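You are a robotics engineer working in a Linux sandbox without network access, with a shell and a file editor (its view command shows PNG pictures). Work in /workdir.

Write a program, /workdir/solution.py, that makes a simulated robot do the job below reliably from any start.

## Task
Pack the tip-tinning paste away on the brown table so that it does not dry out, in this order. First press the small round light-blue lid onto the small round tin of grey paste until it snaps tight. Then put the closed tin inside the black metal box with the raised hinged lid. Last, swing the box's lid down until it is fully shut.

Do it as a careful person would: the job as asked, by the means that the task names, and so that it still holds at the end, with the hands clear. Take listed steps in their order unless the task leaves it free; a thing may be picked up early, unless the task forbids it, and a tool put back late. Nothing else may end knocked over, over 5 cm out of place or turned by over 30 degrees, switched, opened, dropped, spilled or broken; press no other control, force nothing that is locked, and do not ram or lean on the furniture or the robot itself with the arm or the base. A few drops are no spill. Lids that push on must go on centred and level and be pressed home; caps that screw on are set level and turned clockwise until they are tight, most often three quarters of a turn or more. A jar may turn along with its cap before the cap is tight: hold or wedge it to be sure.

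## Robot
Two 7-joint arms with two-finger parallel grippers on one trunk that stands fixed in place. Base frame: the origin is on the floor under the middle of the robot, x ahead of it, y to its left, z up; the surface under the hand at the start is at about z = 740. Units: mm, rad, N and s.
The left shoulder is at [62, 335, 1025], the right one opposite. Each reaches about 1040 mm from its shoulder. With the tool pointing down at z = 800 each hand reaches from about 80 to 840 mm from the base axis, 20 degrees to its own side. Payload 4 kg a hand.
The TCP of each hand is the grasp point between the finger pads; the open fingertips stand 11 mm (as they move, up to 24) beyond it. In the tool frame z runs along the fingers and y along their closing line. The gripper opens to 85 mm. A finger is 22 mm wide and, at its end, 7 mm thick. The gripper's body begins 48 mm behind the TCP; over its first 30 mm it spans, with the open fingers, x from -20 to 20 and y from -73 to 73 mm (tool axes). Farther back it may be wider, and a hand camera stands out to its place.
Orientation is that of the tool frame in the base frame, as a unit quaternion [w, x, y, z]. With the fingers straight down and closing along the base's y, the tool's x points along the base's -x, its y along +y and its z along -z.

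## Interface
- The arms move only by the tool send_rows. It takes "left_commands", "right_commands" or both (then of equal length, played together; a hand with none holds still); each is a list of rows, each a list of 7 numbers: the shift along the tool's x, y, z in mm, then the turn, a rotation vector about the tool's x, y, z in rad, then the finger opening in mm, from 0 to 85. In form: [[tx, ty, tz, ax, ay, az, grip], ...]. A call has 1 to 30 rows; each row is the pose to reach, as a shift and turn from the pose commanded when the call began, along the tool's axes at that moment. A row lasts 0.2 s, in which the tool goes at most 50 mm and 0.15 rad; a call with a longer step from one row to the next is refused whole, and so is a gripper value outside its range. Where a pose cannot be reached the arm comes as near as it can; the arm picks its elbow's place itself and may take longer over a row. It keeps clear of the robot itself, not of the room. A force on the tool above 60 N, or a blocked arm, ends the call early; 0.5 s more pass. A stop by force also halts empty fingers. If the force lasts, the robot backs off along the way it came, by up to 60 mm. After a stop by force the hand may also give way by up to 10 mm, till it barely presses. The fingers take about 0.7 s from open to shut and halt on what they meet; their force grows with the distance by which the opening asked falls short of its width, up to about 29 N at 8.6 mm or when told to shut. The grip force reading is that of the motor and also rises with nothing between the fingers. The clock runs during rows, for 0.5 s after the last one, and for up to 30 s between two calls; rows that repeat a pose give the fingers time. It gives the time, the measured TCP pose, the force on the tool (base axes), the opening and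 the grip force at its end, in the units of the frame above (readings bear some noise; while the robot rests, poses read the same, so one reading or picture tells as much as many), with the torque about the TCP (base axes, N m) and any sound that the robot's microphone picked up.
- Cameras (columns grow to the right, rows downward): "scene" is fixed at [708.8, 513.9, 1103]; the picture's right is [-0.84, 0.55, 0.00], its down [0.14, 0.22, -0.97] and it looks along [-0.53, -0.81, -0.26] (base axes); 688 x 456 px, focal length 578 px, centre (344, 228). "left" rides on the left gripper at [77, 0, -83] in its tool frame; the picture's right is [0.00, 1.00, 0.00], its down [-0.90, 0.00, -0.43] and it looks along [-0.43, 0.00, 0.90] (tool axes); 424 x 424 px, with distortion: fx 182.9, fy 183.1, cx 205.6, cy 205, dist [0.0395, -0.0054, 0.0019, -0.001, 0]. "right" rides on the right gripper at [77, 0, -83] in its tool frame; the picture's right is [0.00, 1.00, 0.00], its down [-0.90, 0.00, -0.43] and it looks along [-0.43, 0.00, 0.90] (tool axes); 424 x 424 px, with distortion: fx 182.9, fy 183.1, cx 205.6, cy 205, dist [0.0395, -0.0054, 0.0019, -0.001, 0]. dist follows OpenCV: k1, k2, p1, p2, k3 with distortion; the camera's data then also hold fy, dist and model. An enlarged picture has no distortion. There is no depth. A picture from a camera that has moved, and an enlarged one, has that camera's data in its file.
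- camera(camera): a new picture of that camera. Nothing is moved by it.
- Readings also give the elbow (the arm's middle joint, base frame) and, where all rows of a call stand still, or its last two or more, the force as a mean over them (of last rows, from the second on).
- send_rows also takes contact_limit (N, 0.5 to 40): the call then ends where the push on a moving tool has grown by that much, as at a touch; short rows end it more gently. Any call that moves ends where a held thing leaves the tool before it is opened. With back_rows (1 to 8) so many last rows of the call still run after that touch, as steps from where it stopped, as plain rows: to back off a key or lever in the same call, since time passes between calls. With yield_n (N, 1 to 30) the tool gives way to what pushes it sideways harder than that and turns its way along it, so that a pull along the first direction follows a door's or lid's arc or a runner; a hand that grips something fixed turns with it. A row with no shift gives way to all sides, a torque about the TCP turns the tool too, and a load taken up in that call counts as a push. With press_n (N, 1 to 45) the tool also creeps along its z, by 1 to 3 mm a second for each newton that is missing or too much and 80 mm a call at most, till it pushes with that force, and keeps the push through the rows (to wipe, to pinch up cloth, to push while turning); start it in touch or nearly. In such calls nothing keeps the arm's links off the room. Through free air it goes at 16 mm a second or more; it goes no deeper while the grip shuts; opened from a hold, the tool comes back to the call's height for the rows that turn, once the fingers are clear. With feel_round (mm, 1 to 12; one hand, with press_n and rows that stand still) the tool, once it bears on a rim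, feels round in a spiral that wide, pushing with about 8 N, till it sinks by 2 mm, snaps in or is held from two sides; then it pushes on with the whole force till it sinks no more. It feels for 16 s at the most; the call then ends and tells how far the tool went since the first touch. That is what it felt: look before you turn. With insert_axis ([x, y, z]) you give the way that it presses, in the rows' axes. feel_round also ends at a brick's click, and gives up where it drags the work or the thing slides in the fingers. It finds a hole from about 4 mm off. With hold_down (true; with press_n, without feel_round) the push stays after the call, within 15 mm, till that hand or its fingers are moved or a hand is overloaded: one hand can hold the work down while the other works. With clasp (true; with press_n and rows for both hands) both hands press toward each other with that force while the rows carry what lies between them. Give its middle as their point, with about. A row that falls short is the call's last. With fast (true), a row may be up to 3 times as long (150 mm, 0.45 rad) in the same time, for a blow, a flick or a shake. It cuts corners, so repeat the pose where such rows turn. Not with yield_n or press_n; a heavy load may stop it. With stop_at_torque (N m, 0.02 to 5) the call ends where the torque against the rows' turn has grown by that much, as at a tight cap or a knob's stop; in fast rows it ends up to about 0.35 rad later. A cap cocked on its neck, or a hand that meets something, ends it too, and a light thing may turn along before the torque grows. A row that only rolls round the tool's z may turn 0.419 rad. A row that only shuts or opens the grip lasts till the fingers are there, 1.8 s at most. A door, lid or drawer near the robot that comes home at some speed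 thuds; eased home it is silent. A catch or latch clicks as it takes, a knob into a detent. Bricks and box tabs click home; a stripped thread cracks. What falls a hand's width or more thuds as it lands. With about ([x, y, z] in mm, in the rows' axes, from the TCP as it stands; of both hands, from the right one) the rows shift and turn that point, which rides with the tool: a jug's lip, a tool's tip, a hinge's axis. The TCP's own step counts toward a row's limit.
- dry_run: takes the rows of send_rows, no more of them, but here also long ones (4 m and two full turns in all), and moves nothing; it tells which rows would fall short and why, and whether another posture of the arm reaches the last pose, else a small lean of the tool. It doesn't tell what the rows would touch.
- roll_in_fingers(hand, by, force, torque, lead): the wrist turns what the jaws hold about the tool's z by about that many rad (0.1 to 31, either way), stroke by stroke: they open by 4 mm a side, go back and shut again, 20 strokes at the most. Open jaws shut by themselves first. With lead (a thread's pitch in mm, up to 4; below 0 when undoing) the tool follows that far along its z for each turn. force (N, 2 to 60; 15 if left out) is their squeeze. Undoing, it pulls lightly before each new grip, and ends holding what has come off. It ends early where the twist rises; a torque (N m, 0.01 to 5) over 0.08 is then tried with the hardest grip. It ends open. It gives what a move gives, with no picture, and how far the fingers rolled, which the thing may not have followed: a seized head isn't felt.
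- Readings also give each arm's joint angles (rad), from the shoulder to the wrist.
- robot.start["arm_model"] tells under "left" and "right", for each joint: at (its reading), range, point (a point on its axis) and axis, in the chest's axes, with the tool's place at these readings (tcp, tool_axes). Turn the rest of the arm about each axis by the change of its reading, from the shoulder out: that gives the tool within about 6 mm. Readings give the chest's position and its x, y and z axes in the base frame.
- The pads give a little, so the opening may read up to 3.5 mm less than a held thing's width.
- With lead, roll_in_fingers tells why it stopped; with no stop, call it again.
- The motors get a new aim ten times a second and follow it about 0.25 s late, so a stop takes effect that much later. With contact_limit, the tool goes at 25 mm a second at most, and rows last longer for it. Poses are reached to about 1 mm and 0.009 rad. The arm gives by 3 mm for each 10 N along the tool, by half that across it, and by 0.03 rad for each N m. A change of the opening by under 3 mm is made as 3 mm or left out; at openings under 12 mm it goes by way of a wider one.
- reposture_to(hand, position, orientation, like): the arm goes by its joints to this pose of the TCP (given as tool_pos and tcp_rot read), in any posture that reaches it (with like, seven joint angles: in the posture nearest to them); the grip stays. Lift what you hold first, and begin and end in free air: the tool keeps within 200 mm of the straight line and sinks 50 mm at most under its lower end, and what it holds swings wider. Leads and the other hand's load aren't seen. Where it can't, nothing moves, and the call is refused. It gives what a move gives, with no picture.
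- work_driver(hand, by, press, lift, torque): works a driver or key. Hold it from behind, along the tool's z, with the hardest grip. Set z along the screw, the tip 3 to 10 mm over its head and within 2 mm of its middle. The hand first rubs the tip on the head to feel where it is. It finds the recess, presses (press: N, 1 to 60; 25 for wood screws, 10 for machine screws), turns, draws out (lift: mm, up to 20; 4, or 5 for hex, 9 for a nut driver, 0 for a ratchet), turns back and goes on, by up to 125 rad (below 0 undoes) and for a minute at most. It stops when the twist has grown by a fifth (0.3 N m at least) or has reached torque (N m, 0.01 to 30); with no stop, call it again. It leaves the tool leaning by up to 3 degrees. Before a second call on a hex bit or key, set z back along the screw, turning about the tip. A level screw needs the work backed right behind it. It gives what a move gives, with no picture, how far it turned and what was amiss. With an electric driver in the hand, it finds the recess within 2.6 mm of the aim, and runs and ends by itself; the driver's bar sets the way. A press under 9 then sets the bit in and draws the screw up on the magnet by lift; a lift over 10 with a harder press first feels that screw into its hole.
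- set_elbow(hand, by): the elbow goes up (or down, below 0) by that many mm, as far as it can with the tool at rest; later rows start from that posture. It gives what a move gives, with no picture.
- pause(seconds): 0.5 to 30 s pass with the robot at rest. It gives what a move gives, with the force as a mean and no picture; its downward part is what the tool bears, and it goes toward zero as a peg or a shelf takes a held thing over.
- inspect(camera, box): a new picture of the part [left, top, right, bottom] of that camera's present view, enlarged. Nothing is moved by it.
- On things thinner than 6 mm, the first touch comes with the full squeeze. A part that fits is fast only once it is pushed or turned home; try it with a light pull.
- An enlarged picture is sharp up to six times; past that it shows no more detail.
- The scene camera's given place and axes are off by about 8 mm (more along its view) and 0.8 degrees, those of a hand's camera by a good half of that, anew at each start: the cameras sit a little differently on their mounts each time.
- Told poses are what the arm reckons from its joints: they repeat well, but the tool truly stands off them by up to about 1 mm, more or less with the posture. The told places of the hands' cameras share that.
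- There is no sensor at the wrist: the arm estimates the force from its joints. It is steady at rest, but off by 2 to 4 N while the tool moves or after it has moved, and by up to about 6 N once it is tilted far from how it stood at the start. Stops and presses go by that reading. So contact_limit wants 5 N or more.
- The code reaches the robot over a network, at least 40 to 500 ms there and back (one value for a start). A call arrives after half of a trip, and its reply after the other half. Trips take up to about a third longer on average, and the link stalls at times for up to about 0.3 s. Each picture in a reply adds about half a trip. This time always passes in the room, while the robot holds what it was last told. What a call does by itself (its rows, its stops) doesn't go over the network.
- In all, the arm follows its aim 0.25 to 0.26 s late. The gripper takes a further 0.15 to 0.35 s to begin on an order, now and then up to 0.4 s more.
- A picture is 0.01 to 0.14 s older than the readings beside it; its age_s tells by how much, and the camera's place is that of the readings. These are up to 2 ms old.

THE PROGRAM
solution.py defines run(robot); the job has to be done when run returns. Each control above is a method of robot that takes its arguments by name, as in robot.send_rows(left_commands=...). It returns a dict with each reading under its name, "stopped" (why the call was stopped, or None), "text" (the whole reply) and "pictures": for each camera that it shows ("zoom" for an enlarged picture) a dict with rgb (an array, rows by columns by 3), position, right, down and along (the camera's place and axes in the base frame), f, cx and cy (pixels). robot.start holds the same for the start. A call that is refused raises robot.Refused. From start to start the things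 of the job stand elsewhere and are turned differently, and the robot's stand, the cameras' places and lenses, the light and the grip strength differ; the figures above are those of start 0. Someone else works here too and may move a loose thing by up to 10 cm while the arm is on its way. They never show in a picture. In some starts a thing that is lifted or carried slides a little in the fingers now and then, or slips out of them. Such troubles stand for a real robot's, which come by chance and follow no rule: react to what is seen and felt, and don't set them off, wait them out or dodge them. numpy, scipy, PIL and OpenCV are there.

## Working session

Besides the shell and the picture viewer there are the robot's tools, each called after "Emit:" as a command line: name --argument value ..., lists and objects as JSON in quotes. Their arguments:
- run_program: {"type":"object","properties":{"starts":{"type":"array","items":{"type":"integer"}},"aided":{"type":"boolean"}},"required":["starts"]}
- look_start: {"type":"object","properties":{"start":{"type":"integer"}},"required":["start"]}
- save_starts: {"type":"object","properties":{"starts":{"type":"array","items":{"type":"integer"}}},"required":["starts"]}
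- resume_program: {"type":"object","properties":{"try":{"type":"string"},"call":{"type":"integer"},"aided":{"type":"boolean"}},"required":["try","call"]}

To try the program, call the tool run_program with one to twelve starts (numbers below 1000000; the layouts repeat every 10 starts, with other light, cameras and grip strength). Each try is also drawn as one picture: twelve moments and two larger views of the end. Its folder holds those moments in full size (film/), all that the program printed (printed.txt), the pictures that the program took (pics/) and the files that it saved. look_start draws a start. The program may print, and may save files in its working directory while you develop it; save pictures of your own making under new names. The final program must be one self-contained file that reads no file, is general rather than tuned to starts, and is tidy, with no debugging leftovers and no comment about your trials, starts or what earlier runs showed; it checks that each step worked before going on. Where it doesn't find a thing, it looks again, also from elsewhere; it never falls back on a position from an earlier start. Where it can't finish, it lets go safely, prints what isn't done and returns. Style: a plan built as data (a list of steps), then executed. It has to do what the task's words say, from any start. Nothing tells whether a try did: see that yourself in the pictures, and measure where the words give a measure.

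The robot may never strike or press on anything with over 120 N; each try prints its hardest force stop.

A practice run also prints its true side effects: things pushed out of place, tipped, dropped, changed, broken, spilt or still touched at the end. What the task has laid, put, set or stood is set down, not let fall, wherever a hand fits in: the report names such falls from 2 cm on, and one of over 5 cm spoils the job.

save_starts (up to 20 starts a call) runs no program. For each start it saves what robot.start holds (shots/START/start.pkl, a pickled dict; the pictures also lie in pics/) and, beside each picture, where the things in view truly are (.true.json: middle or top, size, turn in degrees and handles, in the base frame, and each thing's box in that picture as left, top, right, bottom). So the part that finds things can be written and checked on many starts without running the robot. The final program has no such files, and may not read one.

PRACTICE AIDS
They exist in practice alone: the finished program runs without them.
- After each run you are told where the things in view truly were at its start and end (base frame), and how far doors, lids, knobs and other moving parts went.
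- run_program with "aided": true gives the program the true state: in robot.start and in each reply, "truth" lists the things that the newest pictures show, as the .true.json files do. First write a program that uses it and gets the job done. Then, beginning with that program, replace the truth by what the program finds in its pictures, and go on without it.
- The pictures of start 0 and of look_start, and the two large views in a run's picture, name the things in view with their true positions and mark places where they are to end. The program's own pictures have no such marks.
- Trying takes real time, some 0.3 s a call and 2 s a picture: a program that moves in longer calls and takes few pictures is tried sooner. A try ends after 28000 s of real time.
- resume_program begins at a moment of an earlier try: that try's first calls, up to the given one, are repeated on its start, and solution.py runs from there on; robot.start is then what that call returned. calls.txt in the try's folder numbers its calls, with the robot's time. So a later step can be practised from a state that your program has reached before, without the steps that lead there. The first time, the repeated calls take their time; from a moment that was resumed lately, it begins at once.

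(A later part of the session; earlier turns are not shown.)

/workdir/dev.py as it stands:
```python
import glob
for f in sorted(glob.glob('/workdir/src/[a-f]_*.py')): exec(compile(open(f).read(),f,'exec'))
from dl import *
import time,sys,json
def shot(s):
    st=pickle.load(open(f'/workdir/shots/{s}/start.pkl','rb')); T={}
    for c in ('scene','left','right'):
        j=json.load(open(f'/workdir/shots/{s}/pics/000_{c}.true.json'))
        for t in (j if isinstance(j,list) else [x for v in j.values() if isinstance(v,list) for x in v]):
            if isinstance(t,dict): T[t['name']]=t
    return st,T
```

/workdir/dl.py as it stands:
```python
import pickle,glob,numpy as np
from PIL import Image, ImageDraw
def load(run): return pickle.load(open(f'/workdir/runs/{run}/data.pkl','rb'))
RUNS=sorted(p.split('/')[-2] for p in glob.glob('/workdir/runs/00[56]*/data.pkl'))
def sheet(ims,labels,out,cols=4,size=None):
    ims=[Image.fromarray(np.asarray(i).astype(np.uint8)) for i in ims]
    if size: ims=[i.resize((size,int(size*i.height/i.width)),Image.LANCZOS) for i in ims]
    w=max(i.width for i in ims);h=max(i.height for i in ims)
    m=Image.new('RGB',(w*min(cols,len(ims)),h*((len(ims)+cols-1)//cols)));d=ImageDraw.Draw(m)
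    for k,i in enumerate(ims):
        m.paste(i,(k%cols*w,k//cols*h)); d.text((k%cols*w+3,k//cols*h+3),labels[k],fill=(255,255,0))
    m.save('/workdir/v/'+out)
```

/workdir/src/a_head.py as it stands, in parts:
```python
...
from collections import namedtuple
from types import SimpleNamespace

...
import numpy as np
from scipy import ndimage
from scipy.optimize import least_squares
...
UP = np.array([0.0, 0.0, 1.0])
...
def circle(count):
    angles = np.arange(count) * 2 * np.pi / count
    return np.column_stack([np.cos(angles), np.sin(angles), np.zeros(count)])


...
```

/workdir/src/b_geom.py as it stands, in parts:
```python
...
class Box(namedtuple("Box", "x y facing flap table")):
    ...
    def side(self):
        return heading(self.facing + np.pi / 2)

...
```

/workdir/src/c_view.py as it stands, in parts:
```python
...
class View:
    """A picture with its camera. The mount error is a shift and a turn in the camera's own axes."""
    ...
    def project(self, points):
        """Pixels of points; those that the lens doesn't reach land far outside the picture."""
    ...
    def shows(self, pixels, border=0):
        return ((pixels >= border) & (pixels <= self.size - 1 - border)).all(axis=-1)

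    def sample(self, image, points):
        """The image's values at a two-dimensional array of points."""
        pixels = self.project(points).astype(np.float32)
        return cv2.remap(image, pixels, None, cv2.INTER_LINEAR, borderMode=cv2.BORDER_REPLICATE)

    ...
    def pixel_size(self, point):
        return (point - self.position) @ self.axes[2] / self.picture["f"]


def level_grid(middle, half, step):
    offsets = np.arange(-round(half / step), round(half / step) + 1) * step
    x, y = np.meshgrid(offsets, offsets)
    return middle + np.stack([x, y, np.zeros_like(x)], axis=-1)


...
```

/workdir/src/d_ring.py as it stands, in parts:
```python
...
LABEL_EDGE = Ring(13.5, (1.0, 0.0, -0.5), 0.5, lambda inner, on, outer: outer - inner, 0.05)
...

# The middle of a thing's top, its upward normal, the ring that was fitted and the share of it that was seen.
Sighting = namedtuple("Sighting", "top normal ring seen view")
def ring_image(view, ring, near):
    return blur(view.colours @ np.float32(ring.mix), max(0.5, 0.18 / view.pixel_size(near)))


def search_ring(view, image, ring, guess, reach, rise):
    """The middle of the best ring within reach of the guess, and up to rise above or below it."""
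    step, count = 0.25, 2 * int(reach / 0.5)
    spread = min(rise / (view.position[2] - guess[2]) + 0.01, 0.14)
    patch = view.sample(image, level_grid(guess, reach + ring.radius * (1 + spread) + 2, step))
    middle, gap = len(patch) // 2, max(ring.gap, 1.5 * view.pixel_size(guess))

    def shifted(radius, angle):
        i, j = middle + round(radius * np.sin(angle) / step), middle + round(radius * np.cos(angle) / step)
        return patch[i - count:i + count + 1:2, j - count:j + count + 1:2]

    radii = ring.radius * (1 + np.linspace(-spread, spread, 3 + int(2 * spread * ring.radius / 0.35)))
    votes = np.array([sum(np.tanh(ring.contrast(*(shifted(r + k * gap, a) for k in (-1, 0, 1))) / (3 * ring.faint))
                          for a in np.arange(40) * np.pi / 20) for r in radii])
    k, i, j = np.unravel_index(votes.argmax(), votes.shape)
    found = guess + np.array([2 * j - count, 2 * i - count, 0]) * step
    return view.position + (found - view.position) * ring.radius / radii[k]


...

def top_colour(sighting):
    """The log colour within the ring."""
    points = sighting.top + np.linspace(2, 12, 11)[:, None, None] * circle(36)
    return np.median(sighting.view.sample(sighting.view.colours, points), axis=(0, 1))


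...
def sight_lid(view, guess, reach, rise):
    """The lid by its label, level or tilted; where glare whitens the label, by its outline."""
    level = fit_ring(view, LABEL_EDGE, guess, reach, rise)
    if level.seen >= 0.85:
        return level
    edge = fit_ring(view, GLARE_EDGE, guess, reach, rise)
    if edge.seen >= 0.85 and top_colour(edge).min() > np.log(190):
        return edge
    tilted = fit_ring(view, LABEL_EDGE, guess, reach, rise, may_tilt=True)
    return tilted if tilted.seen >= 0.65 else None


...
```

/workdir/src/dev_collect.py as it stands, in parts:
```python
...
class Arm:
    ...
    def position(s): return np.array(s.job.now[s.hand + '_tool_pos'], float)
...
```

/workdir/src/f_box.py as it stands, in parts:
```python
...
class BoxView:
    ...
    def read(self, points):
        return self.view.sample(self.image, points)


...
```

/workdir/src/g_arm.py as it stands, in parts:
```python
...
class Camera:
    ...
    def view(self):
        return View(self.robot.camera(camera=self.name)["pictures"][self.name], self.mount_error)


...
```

```bash
cd /workdir && grep -v "^choose\|^locate_box" runs/009_start23/log.txt | sed 's/ely=[-0-9.]*//; s/the force on the tool changed.*/touch/; s/(left hand)://' | cut -c1-170 | sed -n '27,135p'
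```

```text
!! bring_lid_to_tin Trouble('the left arm stopped in row 5  the held thing left the tool; the commanded pose is now the ') ['carry', 'go']
  l t=62.9 n=1  p=[458.4, 144.3, 787.6] yaw=-116 F=[-0.4, 1.2, 1.1] w=46.4 g=0.0   
  l t=64.8 n=4  p=[458.1, 144.6, 932.4] yaw=-116 F=[-0.1, 1.0, -0.4] w=46.4 g=0.0   
== find_lid_and_tin
identify -> (lid, S([480.82, 136.78, 762.6] r13.5 seen 1.00 tilt 0.0)) [486.0, 154.0, 747.83]
identify -> (tin, S([422.36, 104.22, 750.01] r15.1 seen 0.90 tilt 0.0)) [422.0, 102.0, 747.83]
== pick_up_lid
  l t=71.7 n=4  p=[486.9, 159.0, 931.5] yaw=-95 F=[-0.7, 0.9, 0.3] w=46.4 g=0.1   
  l t=73.4 n=1  p=[486.9, 159.0, 931.9] yaw=-95 F=[-0.8, 1.0, 0.3] w=50.4 g=0.1   
sight -> S([477.31, 152.31, 746.11] r13.5 seen 1.00 tilt 0.0) lid
  l t=78.9 n=3  p=[477.3, 152.1, 931.8] yaw=-115 F=[-0.1, 1.7, 0.7] w=50.4 g=0.0   
  l t=85.0 n=13 {'contact_limit': 10} p=[477.2, 152.2, 804.8] yaw=-115 F=[0.8, 1.3, 1.3] w=50.4 g=0.0   
sight -> S([476.93, 152.2, 746.81] r13.5 seen 1.00 tilt 0.0) lid
  l t=91.3 n=5 {'contact_limit': 10} p=[477.2, 152.2, 774.6] yaw=-115 F=[-0.4, 0.4, 0.5] w=50.4 g=0.1   
  l t=94.1 n=14 {'contact_limit': 6} p=[477.6, 152.2, 761.1] yaw=-115 F=[-0.5, 0.4, 1.8] w=50.4 g=0.1   stopped in row 9  touch
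  l t=95.3 n=1  p=[476.3, 152.3, 764.2] yaw=-115 F=[-0.8, 0.6, 0.4] w=50.4 g=0.1   
sight -> S([476.95, 152.31, 746.53] r13.5 seen 1.00 tilt 0.0) lid
  l t=97.8 n=1  p=[476.2, 152.0, 765.9] yaw=-115 F=[-0.5, 1.5, 1.1] w=33.8 g=27.2   stopped in row 1  the force on the tool passed its limit at 60 N (the readings are fro
== bring_lid_to_tin
  l t=100.4 n=8  p=[416.2, 144.5, 788.5] yaw=-80 F=[0.4, 0.2, -0.1] w=33.8 g=27.4   
sight -> S([412.89, 97.62, 750.42] r15.1 seen 1.00 tilt 0.0) tin
sight -> S([412.88, 97.63, 750.4] r15.1 seen 1.00 tilt 0.0) tin
  l t=106.8 n=4  p=[413.2, 97.2, 788.7] yaw=-80 F=[0.4, 1.2, -1.0] w=33.8 g=27.9   
held_top -> ([-0.93, 0.26, 19.56], 0.001) 
  l t=109.1 n=1 {'contact_limit': 10} p=[412.8, 96.0, 779.1] yaw=-80 F=[0.5, 0.9, 0.0] w=33.8 g=27.8   
  l t=112.1 n=11 {'contact_limit': 6} p=[413.5, 95.3, 775.0] yaw=-80 F=[0.5, 0.2, 0.9] w=33.8 g=27.4   stopped in row 9  touch
  l t=116.7 n=18 {'press_n': 3} p=[414.3, 94.4, 775.0] yaw=-80 F=[0.7, 0.2, 3.1] w=33.8 g=27.7   
  l t=118.6 n=4  p=[405.1, 136.1, 787.9] yaw=-80 F=[-0.2, 0.3, 0.3] w=33.8 g=27.8   
sight -> S([414.45, 97.6, 750.54] r15.1 seen 1.00 tilt 0.0) tin
  l t=121.0 n=3  p=[413.7, 97.8, 786.5] yaw=-80 F=[-0.2, 1.7, -0.3] w=33.8 g=27.4   
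  l t=122.5 n=1 {'contact_limit': 10} p=[414.3, 99.8, 778.5] yaw=-80 F=[-1.0, 2.1, -0.2] w=33.8 g=27.8   
  l t=125.1 n=10 {'contact_limit': 6} p=[414.4, 99.4, 775.1] yaw=-80 F=[-0.2, 0.8, -0.4] w=33.8 g=27.6   stopped in row 8  touch
  l t=129.7 n=18 {'press_n': 6} p=[415.7, 98.9, 775.0] yaw=-80 F=[-0.4, 2.2, 5.7] w=33.8 g=27.8   
  l t=131.6 n=4  p=[406.3, 135.6, 785.3] yaw=-80 F=[0.6, 0.3, 0.1] w=33.8 g=28.0   
  l t=132.8 n=1  p=[408.2, 135.0, 787.2] yaw=-80 F=[0.1, 0.6, -0.1] w=33.8 g=28.1   
sight -> S([414.52, 97.0, 750.49] r15.1 seen 1.00 tilt 0.0) tin
  l t=135.2 n=3  p=[414.7, 97.1, 787.4] yaw=-80 F=[0.1, 1.6, -0.2] w=33.8 g=28.1   
held_top -> ([-1.13, 0.34, 19.2], 0.003) 
  l t=137.3 n=1 {'contact_limit': 10} p=[412.7, 96.2, 779.2] yaw=-80 F=[-0.6, 1.8, 1.6] w=33.8 g=27.8   
  l t=140.2 n=11 {'contact_limit': 6} p=[413.3, 96.2, 775.4] yaw=-80 F=[-1.1, 1.1, 1.7] w=33.8 g=27.5   stopped in row 9  touch
  l t=144.8 n=18 {'press_n': 3} p=[412.8, 95.9, 775.4] yaw=-80 F=[0.5, 0.2, 2.9] w=33.8 g=27.1   
  l t=146.7 n=4  p=[407.6, 134.9, 786.6] yaw=-79 F=[0.1, 1.2, 0.3] w=20.5 g=0.0   stopped in row 4  the held thing left the tool; the commanded pose is now the measured o
  l t=148.2 n=1  p=[407.7, 134.8, 786.6] yaw=-79 F=[-0.2, 1.1, -0.2] w=46.4 g=0.1   
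  l t=150.0 n=4  p=[407.9, 134.3, 932.1] yaw=-79 F=[-0.1, 1.1, -0.7] w=46.4 g=0.0   
== find_lid_and_tin
identify -> (lid, S([399.84, 131.73, 745.93] r13.5 seen 1.00 tilt 0.0)) [400.0, 130.0, 748.13]
identify -> (lid, S([760.61, 76.74, 719.05] r13.5 seen 0.67 tilt 9.4)) [732.0, 42.0, 748.13]
identify -> (tin, S([415.87, 97.21, 749.64] r15.1 seen 1.00 tilt 0.0)) [422.0, 96.0, 748.13]
== pick_up_lid
  l t=157.6 n=3  p=[400.5, 131.1, 932.3] yaw=-65 F=[0.6, 1.1, -1.4] w=46.4 g=0.0   
  l t=159.3 n=1  p=[400.5, 131.0, 932.1] yaw=-65 F=[0.5, 1.3, -1.5] w=50.4 g=0.0   
sight -> S([399.82, 131.6, 746.27] r13.5 seen 1.00 tilt 0.0) lid
  l t=164.3 n=1  p=[399.9, 131.7, 932.1] yaw=-65 F=[0.9, 0.9, -1.6] w=50.4 g=0.0   
  l t=170.4 n=13 {'contact_limit': 10} p=[399.6, 131.4, 804.6] yaw=-65 F=[0.1, 0.6, -0.3] w=50.4 g=0.1   
sight -> S([399.44, 131.53, 746.3] r13.5 seen 1.00 tilt 0.0) lid
  l t=176.8 n=5 {'contact_limit': 10} p=[398.8, 131.7, 774.9] yaw=-65 F=[0.3, 2.0, 1.4] w=50.4 g=0.1   
  l t=179.9 n=14 {'contact_limit': 6} p=[399.0, 131.8, 760.9] yaw=-65 F=[0.4, 2.2, 1.3] w=50.4 g=0.2   stopped in row 10  touch
  l t=181.1 n=1  p=[399.5, 131.2, 763.9] yaw=-65 F=[0.8, 1.9, 0.2] w=50.4 g=0.1   
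sight -> S([399.24, 131.73, 746.38] r13.5 seen 1.00 tilt 0.0) lid
  l t=183.7 n=1  p=[399.6, 130.9, 765.3] yaw=-65 F=[-0.1, 1.7, 3.5] w=33.8 g=27.7   
== bring_lid_to_tin
  l t=185.6 n=4  p=[396.6, 130.3, 787.9] yaw=-60 F=[0.3, 0.6, -0.2] w=33.8 g=27.9   
sight -> S([415.47, 97.02, 750.15] r15.1 seen 1.00 tilt 0.0) tin
sight -> S([415.45, 97.03, 750.15] r15.1 seen 1.00 tilt 0.0) tin
  l t=192.0 n=3  p=[415.4, 97.0, 787.1] yaw=-60 F=[-0.6, 1.9, 0.8] w=33.8 g=27.9   
held_top -> ([-0.85, 0.17, 19.47], 0.005) 
  l t=194.2 n=1 {'contact_limit': 10} p=[416.6, 95.3, 778.0] yaw=-60 F=[-0.5, 1.3, 1.3] w=33.8 g=27.3   
  l t=196.8 n=10 {'contact_limit': 6} p=[417.0, 95.4, 775.2] yaw=-60 F=[-0.2, 1.0, 1.9] w=33.8 g=28.2   stopped in row 7  touch
  l t=201.4 n=18 {'press_n': 3} p=[417.1, 95.3, 773.6] yaw=-60 F=[0.1, 1.5, 1.5] w=33.8 g=27.7   
  l t=203.2 n=4  p=[396.3, 130.0, 786.6] yaw=-60 F=[0.3, 2.1, -0.8] w=33.8 g=27.9   
sight -> S([415.69, 95.84, 750.17] r15.1 seen 1.00 tilt 0.0) tin
  l t=205.7 n=3  p=[415.2, 95.7, 786.2] yaw=-60 F=[-0.5, 0.3, 0.7] w=33.8 g=27.4   
  l t=207.2 n=1 {'contact_limit': 10} p=[415.0, 98.0, 778.2] yaw=-60 F=[-0.3, 0.5, -0.3] w=33.8 g=27.6   
  l t=209.6 n=10 {'contact_limit': 6} p=[414.9, 97.6, 775.3] yaw=-60 F=[-0.1, 1.0, 0.5] w=33.8 g=27.7   stopped in row 7  touch
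  l t=214.2 n=18 {'press_n': 6} p=[416.4, 97.2, 775.1] yaw=-60 F=[0.0, 1.0, 5.5] w=33.8 g=27.7   
  l t=216.1 n=4  p=[394.8, 129.6, 784.5] yaw=-60 F=[0.0, 0.4, 0.2] w=33.8 g=28.1   
  l t=217.2 n=1  p=[397.2, 128.5, 786.8] yaw=-60 F=[-0.6, 0.0, -0.2] w=33.8 g=27.8   
sight -> S([416.97, 95.52, 750.75] r15.1 seen 1.00 tilt 0.0) tin
  l t=219.5 n=3  p=[416.5, 96.2, 787.5] yaw=-60 F=[-0.5, 1.2, -0.2] w=20.5 g=0.1   stopped in row 3  the held thing left the tool; the commanded pose is now the measured 
  l t=221.2 n=1  p=[416.6, 95.8, 787.8] yaw=-60 F=[-0.5, 0.7, 0.0] w=46.4 g=0.1   
  l t=223.2 n=4  p=[416.6, 95.3, 932.1] yaw=-60 F=[0.3, 0.9, -0.4] w=46.4 g=0.0   
```

```bash
cd /workdir && grep -v "^choose\|^locate_box" runs/009_start27/log.txt | sed 's/ely=[-0-9.]*//; s/the force on the tool changed.*/touch/; s/(left hand)://' | cut -c1-170 | sed -n '22,72p'; grep -n "n=18\|press" runs/009_start23/calls.txt | cut -c1-200 | head
```

```text
  l t=39.0 n=1  p=[530.2, 100.7, 764.2] yaw=-150 F=[1.8, 1.8, -2.1] w=50.4 g=0.0   
sight -> S([529.93, 100.3, 746.36] r13.5 seen 1.00 tilt 0.0) lid
  l t=40.3 n=1  p=[530.1, 100.5, 765.6] yaw=-150 F=[1.7, 1.4, -0.1] w=34.0 g=32.8   
== bring_lid_to_tin
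  l t=42.8 n=10  p=[474.3, -35.1, 787.0] yaw=-150 F=[1.4, 2.4, -2.2] w=34.0 g=32.6   
  l t=44.6 n=1  p=[474.3, -35.1, 787.5] yaw=-150 F=[0.9, 2.9, -2.2] w=34.0 g=32.4   
sight -> S([436.52, -50.98, 750.42] r15.1 seen 1.00 tilt 0.0) tin
sight -> S([436.55, -50.97, 750.37] r15.1 seen 1.00 tilt 0.0) tin
  l t=47.0 n=3  p=[436.6, -51.0, 787.6] yaw=-150 F=[0.1, 3.3, -1.2] w=34.0 g=33.3   
held_top -> ([-0.25, 0.4, 19.48], 0.005) 
  l t=48.1 n=1 {'contact_limit': 10} p=[435.4, -52.3, 778.7] yaw=-150 F=[0.7, 2.2, -0.7] w=34.0 g=32.6   
  l t=50.1 n=11 {'contact_limit': 6} p=[435.5, -52.2, 775.2] yaw=-150 F=[0.3, 1.7, 2.0] w=34.0 g=32.6   stopped in row 7  touch
  l t=54.2 n=18 {'press_n': 3} p=[435.4, -52.6, 775.2] yaw=-150 F=[-0.5, 1.9, 3.2] w=34.0 g=33.4   
  l t=55.6 n=4  p=[469.6, -31.9, 785.6] yaw=-150 F=[0.5, 0.3, -1.6] w=34.0 g=32.8   
sight -> S([437.19, -50.17, 750.31] r15.1 seen 1.00 tilt 0.0) tin
  l t=56.9 n=3  p=[437.0, -49.4, 787.8] yaw=-150 F=[-1.6, 1.2, -3.2] w=34.0 g=32.9   
  l t=57.8 n=1 {'contact_limit': 10} p=[439.8, -49.1, 779.2] yaw=-150 F=[0.9, 1.2, -2.0] w=34.0 g=33.0   
  l t=60.2 n=11 {'contact_limit': 6} p=[440.4, -49.4, 775.0] yaw=-150 F=[1.7, 2.3, -1.2] w=34.0 g=32.3   stopped in row 9  touch
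  l t=64.3 n=18 {'press_n': 6} p=[440.9, -50.4, 775.0] yaw=-150 F=[1.7, 2.6, 5.0] w=34.0 g=32.7   
  l t=65.7 n=4  p=[469.4, -30.4, 783.7] yaw=-150 F=[1.1, 1.0, -2.7] w=34.0 g=32.5   
  l t=66.4 n=1  p=[469.9, -30.9, 786.9] yaw=-150 F=[0.2, 1.9, -3.1] w=34.0 g=32.7   
sight -> S([437.63, -50.82, 750.61] r15.1 seen 1.00 tilt 0.0) tin
  l t=67.7 n=3  p=[437.9, -50.4, 787.8] yaw=-150 F=[1.2, 1.1, -2.3] w=34.0 g=32.8   
held_top -> ([-0.25, -0.14, 19.58], 0.003) 
  l t=68.9 n=1 {'contact_limit': 10} p=[437.4, -48.4, 778.4] yaw=-150 F=[-0.7, 0.6, -2.0] w=20.3 g=0.1   stopped in row 1  the held thing left the tool; the commanded pos
  l t=70.2 n=1  p=[437.3, -48.3, 778.4] yaw=-150 F=[-0.7, 0.6, -1.9] w=46.4 g=0.1   
  l t=72.3 n=4  p=[437.2, -48.2, 931.1] yaw=-150 F=[0.1, 0.3, -1.1] w=46.4 g=0.2   
== find_lid_and_tin
identify -> (lid, S([438.11, -49.16, 751.14] r13.5 seen 1.00 tilt 0.0)) [438.0, -48.0, 748.03]
identify -> (None, None) [756.0, -560.0, 748.03]
identify -> (None, None) [524.0, 560.0, 748.03]
identify -> (None, None) [726.0, -348.0, 748.03]
identify -> (None, None) [536.0, 178.0, 748.03]
identify -> (None, None) [718.0, -318.0, 748.03]
identify -> (None, None) [754.0, -394.0, 748.03]
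identify -> (None, None) [696.0, -78.0, 748.03]
== pick_up_lid
  l t=79.7 n=20  p=[379.0, 141.2, 1023.1] yaw=-9 F=[0.9, 2.5, -1.2] w=46.4 g=0.0   
  l t=83.6 n=16  p=[330.7, 299.4, 1100.1] yaw=109 F=[0.9, 2.9, -2.6] w=46.4 g=0.0   
  l t=85.5 n=1  p=[330.7, 299.2, 1101.1] yaw=109 F=[1.0, 2.7, -2.6] w=85.1 g=0.0   
  r t=88.7 n=12  p=[438.2, -45.2, 931.2] yaw=-50 F=[0.6, -0.6, 2.4] w=85.1 g=0.1   
  r t=90.0 n=1  p=[438.6, -45.4, 931.1] yaw=-50 F=[0.4, -0.6, 2.4] w=50.4 g=0.0   
  r t=90.8 n=1  p=[437.2, -45.5, 931.0] yaw=-50 F=[0.7, -0.5, 2.4] w=50.4 g=0.0   
sight -> S([433.48, -47.61, 745.62] r13.5 seen 1.00 tilt 0.0) lid
  r t=92.8 n=7  p=[438.9, -45.5, 931.3] yaw=2 F=[0.8, 0.1, 1.3] w=50.4 g=0.0   
sight -> S([432.08, -52.68, 745.58] r13.5 seen 1.00 tilt 0.0) lid
  r t=94.9 n=7  p=[438.4, -45.3, 930.8] yaw=53 F=[1.0, -0.8, 0.2] w=50.4 g=0.0   
sight -> S([434.99, -57.05, 744.69] r13.5 seen 1.00 tilt 0.0) lid
check_mount -> [438.02, -51.72, 746.03] [-0.7, -4.64, -3.21, 0.0, -0.0, -0.0]
sight -> S([437.9, -51.71, 745.38] r13.5 seen 1.00 tilt 0.0) lid
  r t=99.5 n=14  p=[437.4, -51.6, 932.4] yaw=-50 F=[0.8, -0.3, 2.7] w=50.4 g=0.1   
```

```bash
cd /workdir && cp -r src src_v1 && python3 - <<'EOF'
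s=open('src/d_ring.py').read()
a=s.index('def search_ring'); b=s.index('def top_colour')
s=s[:a]+'''def tilt_frame(tilt):
    return Rotation.from_rotvec([*tilt, 0]).as_matrix()


def search_ring(view, image, ring, guess, reach, rise, tilts):
    """The middle and tilt of the best ring within reach of the guess, and up to rise above or below it."""
    step, coarse = 0.25, 2 if len(tilts) == 1 else 3
    count = coarse * int(reach / step / coarse)
    spread = min(rise / (view.position[2] - guess[2]) + 0.01, 0.14)
    patch = view.sample(image, level_grid(guess, reach + 2 * ring.radius, step))
    shifted = sliding_window_view(patch, (2 * count + 1,) * 2)[..., ::coarse, ::coarse]
    gaps = np.array([-1, 0, 1]) * max(ring.gap * coarse / 2, 1.5 * view.pixel_size(guess))
    radii = ring.radius * (1 + np.linspace(-spread, spread, 3 + int(2 * spread * ring.radius / (0.18 * coarse))))
    best = (-np.inf,)
    for tilt, radius in product(tilts, radii):
        points = guess + (radius + gaps)[:, None, None] * circle(40) @ tilt_frame(tilt).T
        cells = np.clip(np.round((view.on_plane(points, guess) - guess) / step) + len(shifted) // 2, 0, len(shifted) - 1)
        sides = shifted[cells[..., 1].astype(int), cells[..., 0].astype(int)]
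        votes = np.tanh(ring.contrast(*sides) / (3 * ring.faint)).sum(axis=0)
        best = max(best, (votes.max(), radius, *np.unravel_index(votes.argmax(), votes.shape), *tilt))
    _, radius, row, column, *tilt = best
    found = guess + np.array([coarse * column - count, coarse * row - count, 0]) * step
    return np.append(view.position + (found - view.position) * ring.radius / radius, tilt)


def fit_ring(view, ring, guess, reach, rise, tilts=None):
    """Find a ring near the guess: level, or free to tilt from one of the tilts on. Its size tells its distance."""
    image = ring_image(view, ring, guess)
    gap = max(ring.gap, 1.5 * view.pixel_size(guess))
    state = search_ring(view, image, ring, guess, reach, rise, tilts or LEVEL)
    tight = max(0.12, 0.5 * view.pixel_size(guess))

    def misses(values, points):
        on_plane = view.on_plane(points, values[:3], tilt_frame(values[3:])[:, 2])
        return np.linalg.norm(on_plane - values[:3], axis=1) - ring.radius

    def residuals(values, points):
        loose = [(values[2] - guess[2]) / rise, *(values[3:] / (1.0 if tilts else 1e-3))]
        return np.append(misses(values, points) / tight, loose)

    for window in (1.6, 0.9, 0.6) if tilts else (1.0, 0.6):
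        outward = circle(360) @ tilt_frame(state[3:]).T
        radii = ring.radius + np.arange(-window, window + 0.01, 0.04)
        sides = [view.sample(image, state[:3] + outward[:, None] * (radii + k * gap)[:, None]) for k in (-1, 0, 1)]
        response = ring.contrast(*(side.reshape(72, 5, -1).mean(axis=1) for side in sides))
        peak = response.max(axis=1)
        crest = np.maximum(response - 0.7 * peak[:, None], 0) + 1e-9
        points = state[:3] + outward[2::5] * (crest @ radii / crest.sum(axis=1))[:, None]
        points = points[(peak > ring.faint) & view.shows(view.project(points), 3)]
        state = least_squares(residuals, state, args=(points,), loss="cauchy", x_scale=[1, 1, 1, 0.05, 0.05]).x
    seen = np.sum(np.abs(misses(state, points)) < 2 * tight) / 72
    return Sighting(state[:3], tilt_frame(state[3:])[:, 2], ring, seen, view)


'''+s[b:]
s=s.replace("may_tilt=True","TILTS")
s=s.replace('''# The middle of a thing's top,''','''# Tilts, as turns about x and y, from which the search for a ring starts.
LEVEL = [(0.0, 0.0)]
TILTS = [(0.16 * a, 0.16 * b) for a, b in product(range(-3, 4), repeat=2) if a * a + b * b <= 10]

# The middle of a thing's top,''')
open('src/d_ring.py','w').write(s)
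h=open('src/a_head.py').read()
h=h.replace("from types import","from itertools import product\nfrom types import").replace("from scipy import ndimage","from numpy.lib.stride_tricks import sliding_window_view\nfrom scipy import ndimage")
open('src/a_head.py','w').write(h)
EOF
cat > zdev.py <<'EOF'
from dev import *
import os,re
def zooms(run):
    out=[]
    for f in sorted(glob.glob(f'/workdir/runs/{run}/pics/*_zoom.json')):
        p=json.load(open(f)); p['rgb']=np.array(Image.open(f[:-4]+'png').convert('RGB'))
        v=View(p); h,w=p['rgb'].shape[:2]
        ray=np.array([(w/2-p['cx'])/p['f'],(h/2-p['cy'])/p['f'],1])@v.axes
        out.append((f.split('/')[-1][:3],v,v.on_plane(v.position+ray,UP*750)))
    return out
def fm(s): return 'None' if s is None else f'{np.round(s.top,1)} seen {s.seen:.2f} tilt {np.degrees(np.arccos(s.normal[2])):.1f}@{np.degrees(np.arctan2(s.normal[1],s.normal[0])):.0f}'
def draw(v,s,r=13.5):
    im=np.ascontiguousarray(v.picture['rgb']).copy()
    if s is not None:
        a=np.cross(s.normal,[1,0,0]);a/=np.linalg.norm(a);b=np.cross(s.normal,a)
        for u in v.project(s.top+s.ring.radius*(circle(36)[:,:1]*a+circle(36)[:,1:2]*b)): cv2.circle(im,(int(u[0]),int(u[1])),2,(255,0,0),-1)
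    return im
if __name__=='__main__':
    ims=[];labs=[]
    for run,first in (('007_start21',74),('008_start22',95)):
        for n,v,g in zooms(run):
            if int(n)<first: continue
            t=time.time(); s=fit_ring(v,LABEL_EDGE,g,12,14,TILTS); t=time.time()-t
            print(run,n,np.round(g),f'px {v.pixel_size(g):.2f}',fm(s),np.round(np.exp(top_colour(s))-8),f'{t:.2f}s')
            ims.append(draw(v,s));labs.append(f'{n} {s.seen:.2f}')
    sheet(ims,labs,'a.png',9,150)
EOF
python3 zdev.py
```

```text
007_start21 074 [ 421. -176.  750.] px 0.16 [ 420.7 -175.4  758. ] seen 1.00 tilt 10.1@58 [ 83. 113. 123.] 0.06s
007_start21 093 [ 421. -174.  750.] px 0.21 [ 421.9 -174.5  756.8] seen 1.00 tilt 28.1@124 [106. 150. 172.] 0.05s
007_start21 096 [ 422. -174.  750.] px 0.21 [ 421.4 -174.   757.1] seen 1.00 tilt 30.1@134 [113. 160. 184.] 0.05s
007_start21 103 [ 422. -176.  750.] px 0.16 [ 420.9 -174.2  757.9] seen 1.00 tilt 13.5@40 [ 72. 102. 113.] 0.05s
007_start21 111 [ 422. -180.  750.] px 0.14 [ 420.7 -174.2  758. ] seen 1.00 tilt 13.7@40 [55. 71. 71.] 0.06s
007_start21 116 [ 419. -173.  750.] px 0.21 [ 422.  -174.1  756.9] seen 1.00 tilt 13.6@40 [113. 161. 183.] 0.05s
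007_start21 118 [ 422. -175.  750.] px 0.21 [ 421.6 -174.1  757.2] seen 1.00 tilt 29.7@135 [115. 162. 187.] 0.05s
007_start21 125 [ 422. -175.  750.] px 0.16 [ 421.  -174.1  757.7] seen 1.00 tilt 13.6@40 [ 72. 101. 112.] 0.05s
007_start21 133 [ 420. -174.  750.] px 0.21 [ 421.9 -174.1  756.6] seen 1.00 tilt 13.6@40 [102. 145. 167.] 0.05s
007_start21 135 [ 421. -174.  750.] px 0.21 [ 421.9 -174.1  756.8] seen 1.00 tilt 13.6@40 [105. 151. 173.] 0.05s
007_start21 142 [ 421. -175.  750.] px 0.16 [ 420.8 -174.2  757.6] seen 1.00 tilt 13.6@40 [ 77. 108. 120.] 0.05s
007_start21 149 [ 423. -178.  750.] px 0.13 [ 421.1 -173.9  758.1] seen 1.00 tilt 13.8@40 [55. 68. 63.] 0.07s
007_start21 155 [ 420. -174.  750.] px 0.21 [ 421.8 -174.   757. ] seen 1.00 tilt 31.1@135 [115. 163. 186.] 0.05s
007_start21 157 [ 422. -174.  750.] px 0.21 [ 422.1 -173.7  756.9] seen 1.00 tilt 13.6@41 [108. 153. 175.] 0.05s
007_start21 163 [ 422. -175.  750.] px 0.16 [ 421.3 -173.9  757.7] seen 1.00 tilt 13.6@41 [ 77. 109. 120.] 0.05s
007_start21 170 [ 422. -178.  750.] px 0.13 [ 421.  -173.9  758.1] seen 1.00 tilt 13.8@40 [49. 61. 56.] 0.06s
007_start21 175 [ 420. -174.  750.] px 0.21 [ 422.2 -173.9  756.8] seen 1.00 tilt 13.5@40 [107. 152. 174.] 0.04s
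007_start21 177 [ 423. -175.  750.] px 0.21 [ 422.4 -173.9  757. ] seen 1.00 tilt 13.5@40 [111. 158. 181.] 0.05s
007_start21 183 [ 422. -175.  750.] px 0.16 [ 421.1 -173.8  757.8] seen 1.00 tilt 13.7@41 [ 77. 107. 119.] 0.06s
007_start21 190 [ 422. -178.  750.] px 0.13 [ 420.7 -174.   757.9] seen 1.00 tilt 13.7@40 [49. 61. 56.] 0.07s
007_start21 212 [469. -20. 750.] px 0.21 [469.4 -22.  761.8] seen 1.00 tilt 25.8@111 [118. 164. 187.] 0.05s
008_start22 095 [336.  76. 750.] px 0.16 [335.1  75.5 764.6] seen 1.00 tilt 1.0@-100 [128. 131. 137.] 0.06s
008_start22 101 [335.  76. 750.] px 0.16 [335.2  75.6 764.5] seen 1.00 tilt 0.9@-113 [132. 135. 141.] 0.06s
008_start22 107 [335.  76. 750.] px 0.16 [335.9  75.9 764.5] seen 1.00 tilt 0.8@-117 [127. 130. 135.] 0.06s
008_start22 115 [ 689. -558.  750.] px 0.31 [ 670.9 -555.7  779.7] seen 0.32 tilt 14.0@98 [40. 52. 65.] 0.06s
008_start22 116 [349.  88. 750.] px 0.21 [350.8  89.6 758.2] seen 1.00 tilt 20.6@42 [130. 193. 230.] 0.05s
008_start22 117 [709. -29. 750.] px 0.48 [707.3 -28.5 753.8] seen 0.68 tilt 28.9@144 [ 53.  78. 131.] 0.06s
008_start22 118 [376. 532. 750.] px 0.29 [366.5 530.  750. ] seen 0.00 tilt 0.0@0 [120. 103.  78.] 0.05s
008_start22 119 [385. 359. 750.] px 0.57 [379.6 350.9 760.3] seen 0.62 tilt 30.3@-104 [48. 43. 40.] 0.05s
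008_start22 120 [ 706. -399.  750.] px 0.37 [ 671.3 -411.   777.7] seen 0.57 tilt 29.5@2 [ 44.  64. 102.] 0.06s
008_start22 121 [ 669. -320.  750.] px 0.39 [ 673.8 -318.3  743.6] seen 0.32 tilt 30.3@-65 [ 59.  74. 108.] 0.06s
008_start22 122 [ 685. -366.  750.] px 0.38 [ 660.1 -370.9  775.3] seen 0.47 tilt 19.7@-115 [60. 60. 73.] 0.06s
008_start22 125 [352.  88. 750.] px 0.21 [350.4  88.  758. ] seen 1.00 tilt 20.6@42 [120. 180. 215.] 0.05s
008_start22 133 [352.  89. 750.] px 0.17 [350.4  88.1 757.9] seen 1.00 tilt 20.7@42 [108. 145. 161.] 0.06s
008_start22 140 [353.  91. 750.] px 0.13 [350.5  88.4 757.8] seen 1.00 tilt 20.6@42 [ 91. 124. 140.] 0.07s
008_start22 146 [ 689. -558.  750.] px 0.31 [ 673.3 -556.3  777.1] seen 0.32 tilt 12.9@105 [41. 53. 67.] 0.05s
008_start22 147 [350.  86. 750.] px 0.21 [350.4  88.1 758.3] seen 1.00 tilt 20.6@42 [110. 165. 198.] 0.05s
008_start22 148 [709. -29. 750.] px 0.48 [690.6 -47.4 771.3] seen 0.67 tilt 28.5@139 [ 53.  78. 128.] 0.05s
008_start22 149 [712. -13. 750.] px 0.26 [726.7  -8.4 749.2] seen 0.31 tilt 34.1@-110 [ 54.  83. 149.] 0.06s
008_start22 150 [ 705. -401.  750.] px 0.37 [ 671.  -411.2  778.5] seen 0.56 tilt 30.0@2 [ 45.  65. 103.] 0.05s
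008_start22 151 [ 671. -321.  750.] px 0.39 [ 651.  -331.1  774.6] seen 0.46 tilt 29.1@-28 [ 85.  84. 106.] 0.06s
008_start22 152 [368. 232. 750.] px 0.25 [364.6 216.4 772.1] seen 0.29 tilt 30.0@-51 [83. 84. 84.] 0.06s
008_start22 153 [754. 140. 750.] px 0.54 [745.3 151.3 752.5] seen 0.38 tilt 23.8@7 [110.  88.  66.] 0.05s
008_start22 155 [350.  86. 750.] px 0.21 [350.4  88.  757.8] seen 1.00 tilt 20.6@42 [120. 179. 214.] 0.05s
```

View /workdir/v/a.png

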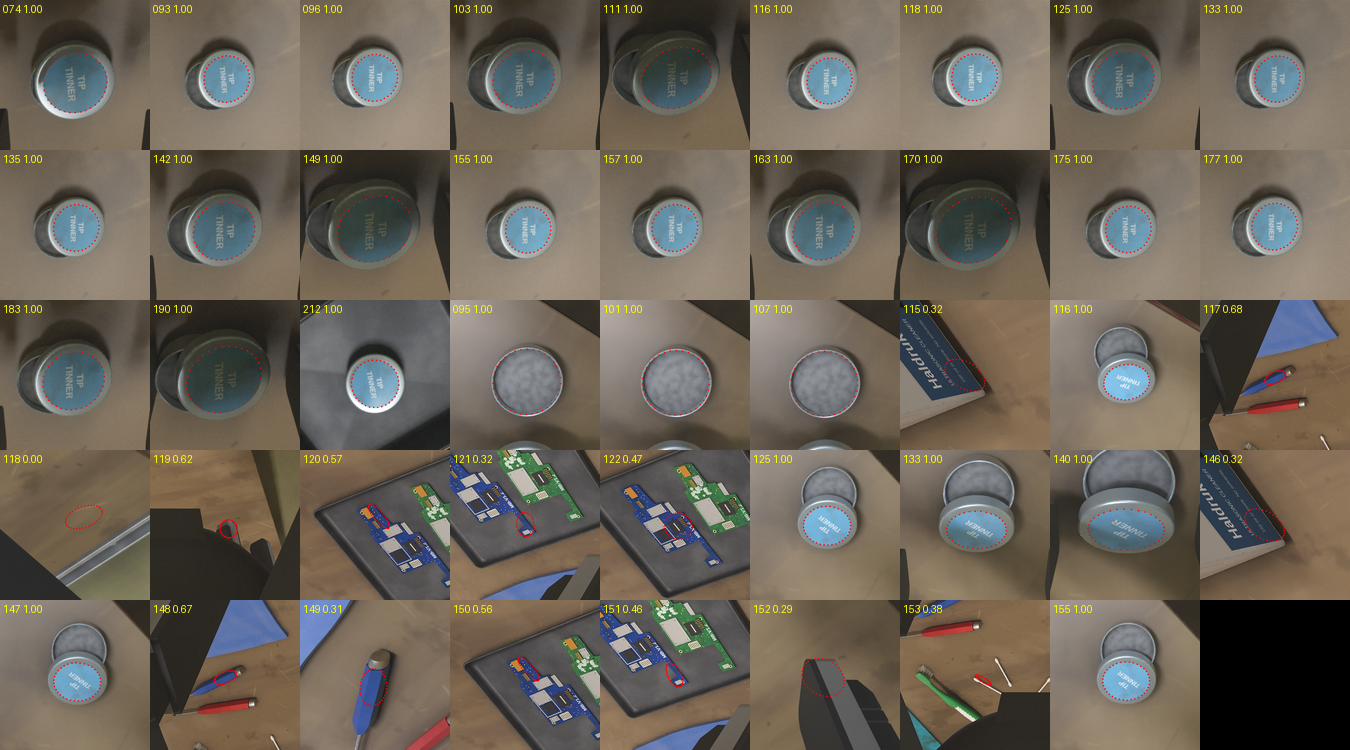

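```bash
cd /workdir && cat > exp/bias.py <<'EOF'
import json,glob,numpy as np
from scipy.optimize import minimize
R=[]
for f in sorted(glob.glob('/workdir/runs/00[89]*/map.json')):
    if '27' in f.split('/')[-2]: continue
    R+=[r for r in json.load(open(f)) if r['tilt']<0.025]
def fit(name,est):
    E=np.array([est(r) for r in R]); y=np.array([r['p'][2]-r['grip_z']<9.1 for r in R])
    def nll(v):
        p=0.05+0.94/(1+np.exp((np.hypot(*(E-v[:2]).T)-v[2])/abs(v[3]))); return -np.sum(np.log(np.where(y,p,1-p)))
    o=minimize(nll,[-0.5,0,1.2,0.3],method='Nelder-Mead'); print(name,len(R),np.round(o.x,2),round(o.fun,1))
def mk(plane,wx=1,wy=1):
    def est(r):
        top,cam,ax,off=(np.array(r[k]) for k in ('top','cam','ax','offset'))
        z=plane(r); tin=cam+(top-cam)*(z-cam[2])/(top[2]-cam[2])
        return ((np.array(r['p'])+ax@(off*(wx,wy,1))-tin)@ax)[:2]
    return est
fit('lid_z',mk(lambda r:r['lid_z']+3.5)); fit('ring',mk(lambda r:r['top'][2])); fit('held',mk(lambda r:r['grip_z']-r['offset'][2]+3.8))
fit('held half x',mk(lambda r:r['grip_z']-r['offset'][2]+3.8,0.5)); fit('held no y',mk(lambda r:r['grip_z']-r['offset'][2]+3.8,1,0))
EOF
python3 exp/bias.py
```

```text
lid_z 103 [-0.67 -0.29  1.24  0.36] 43.7
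ring 103 [-0.83 -0.28  1.26  0.36] 43.6
held 103 [-0.62 -0.3   1.24  0.36] 43.5
held half x 103 [-0.4  -0.28  1.25  0.31] 39.7
held no y 103 [-0.7  -0.24  1.27  0.33] 42.3
```

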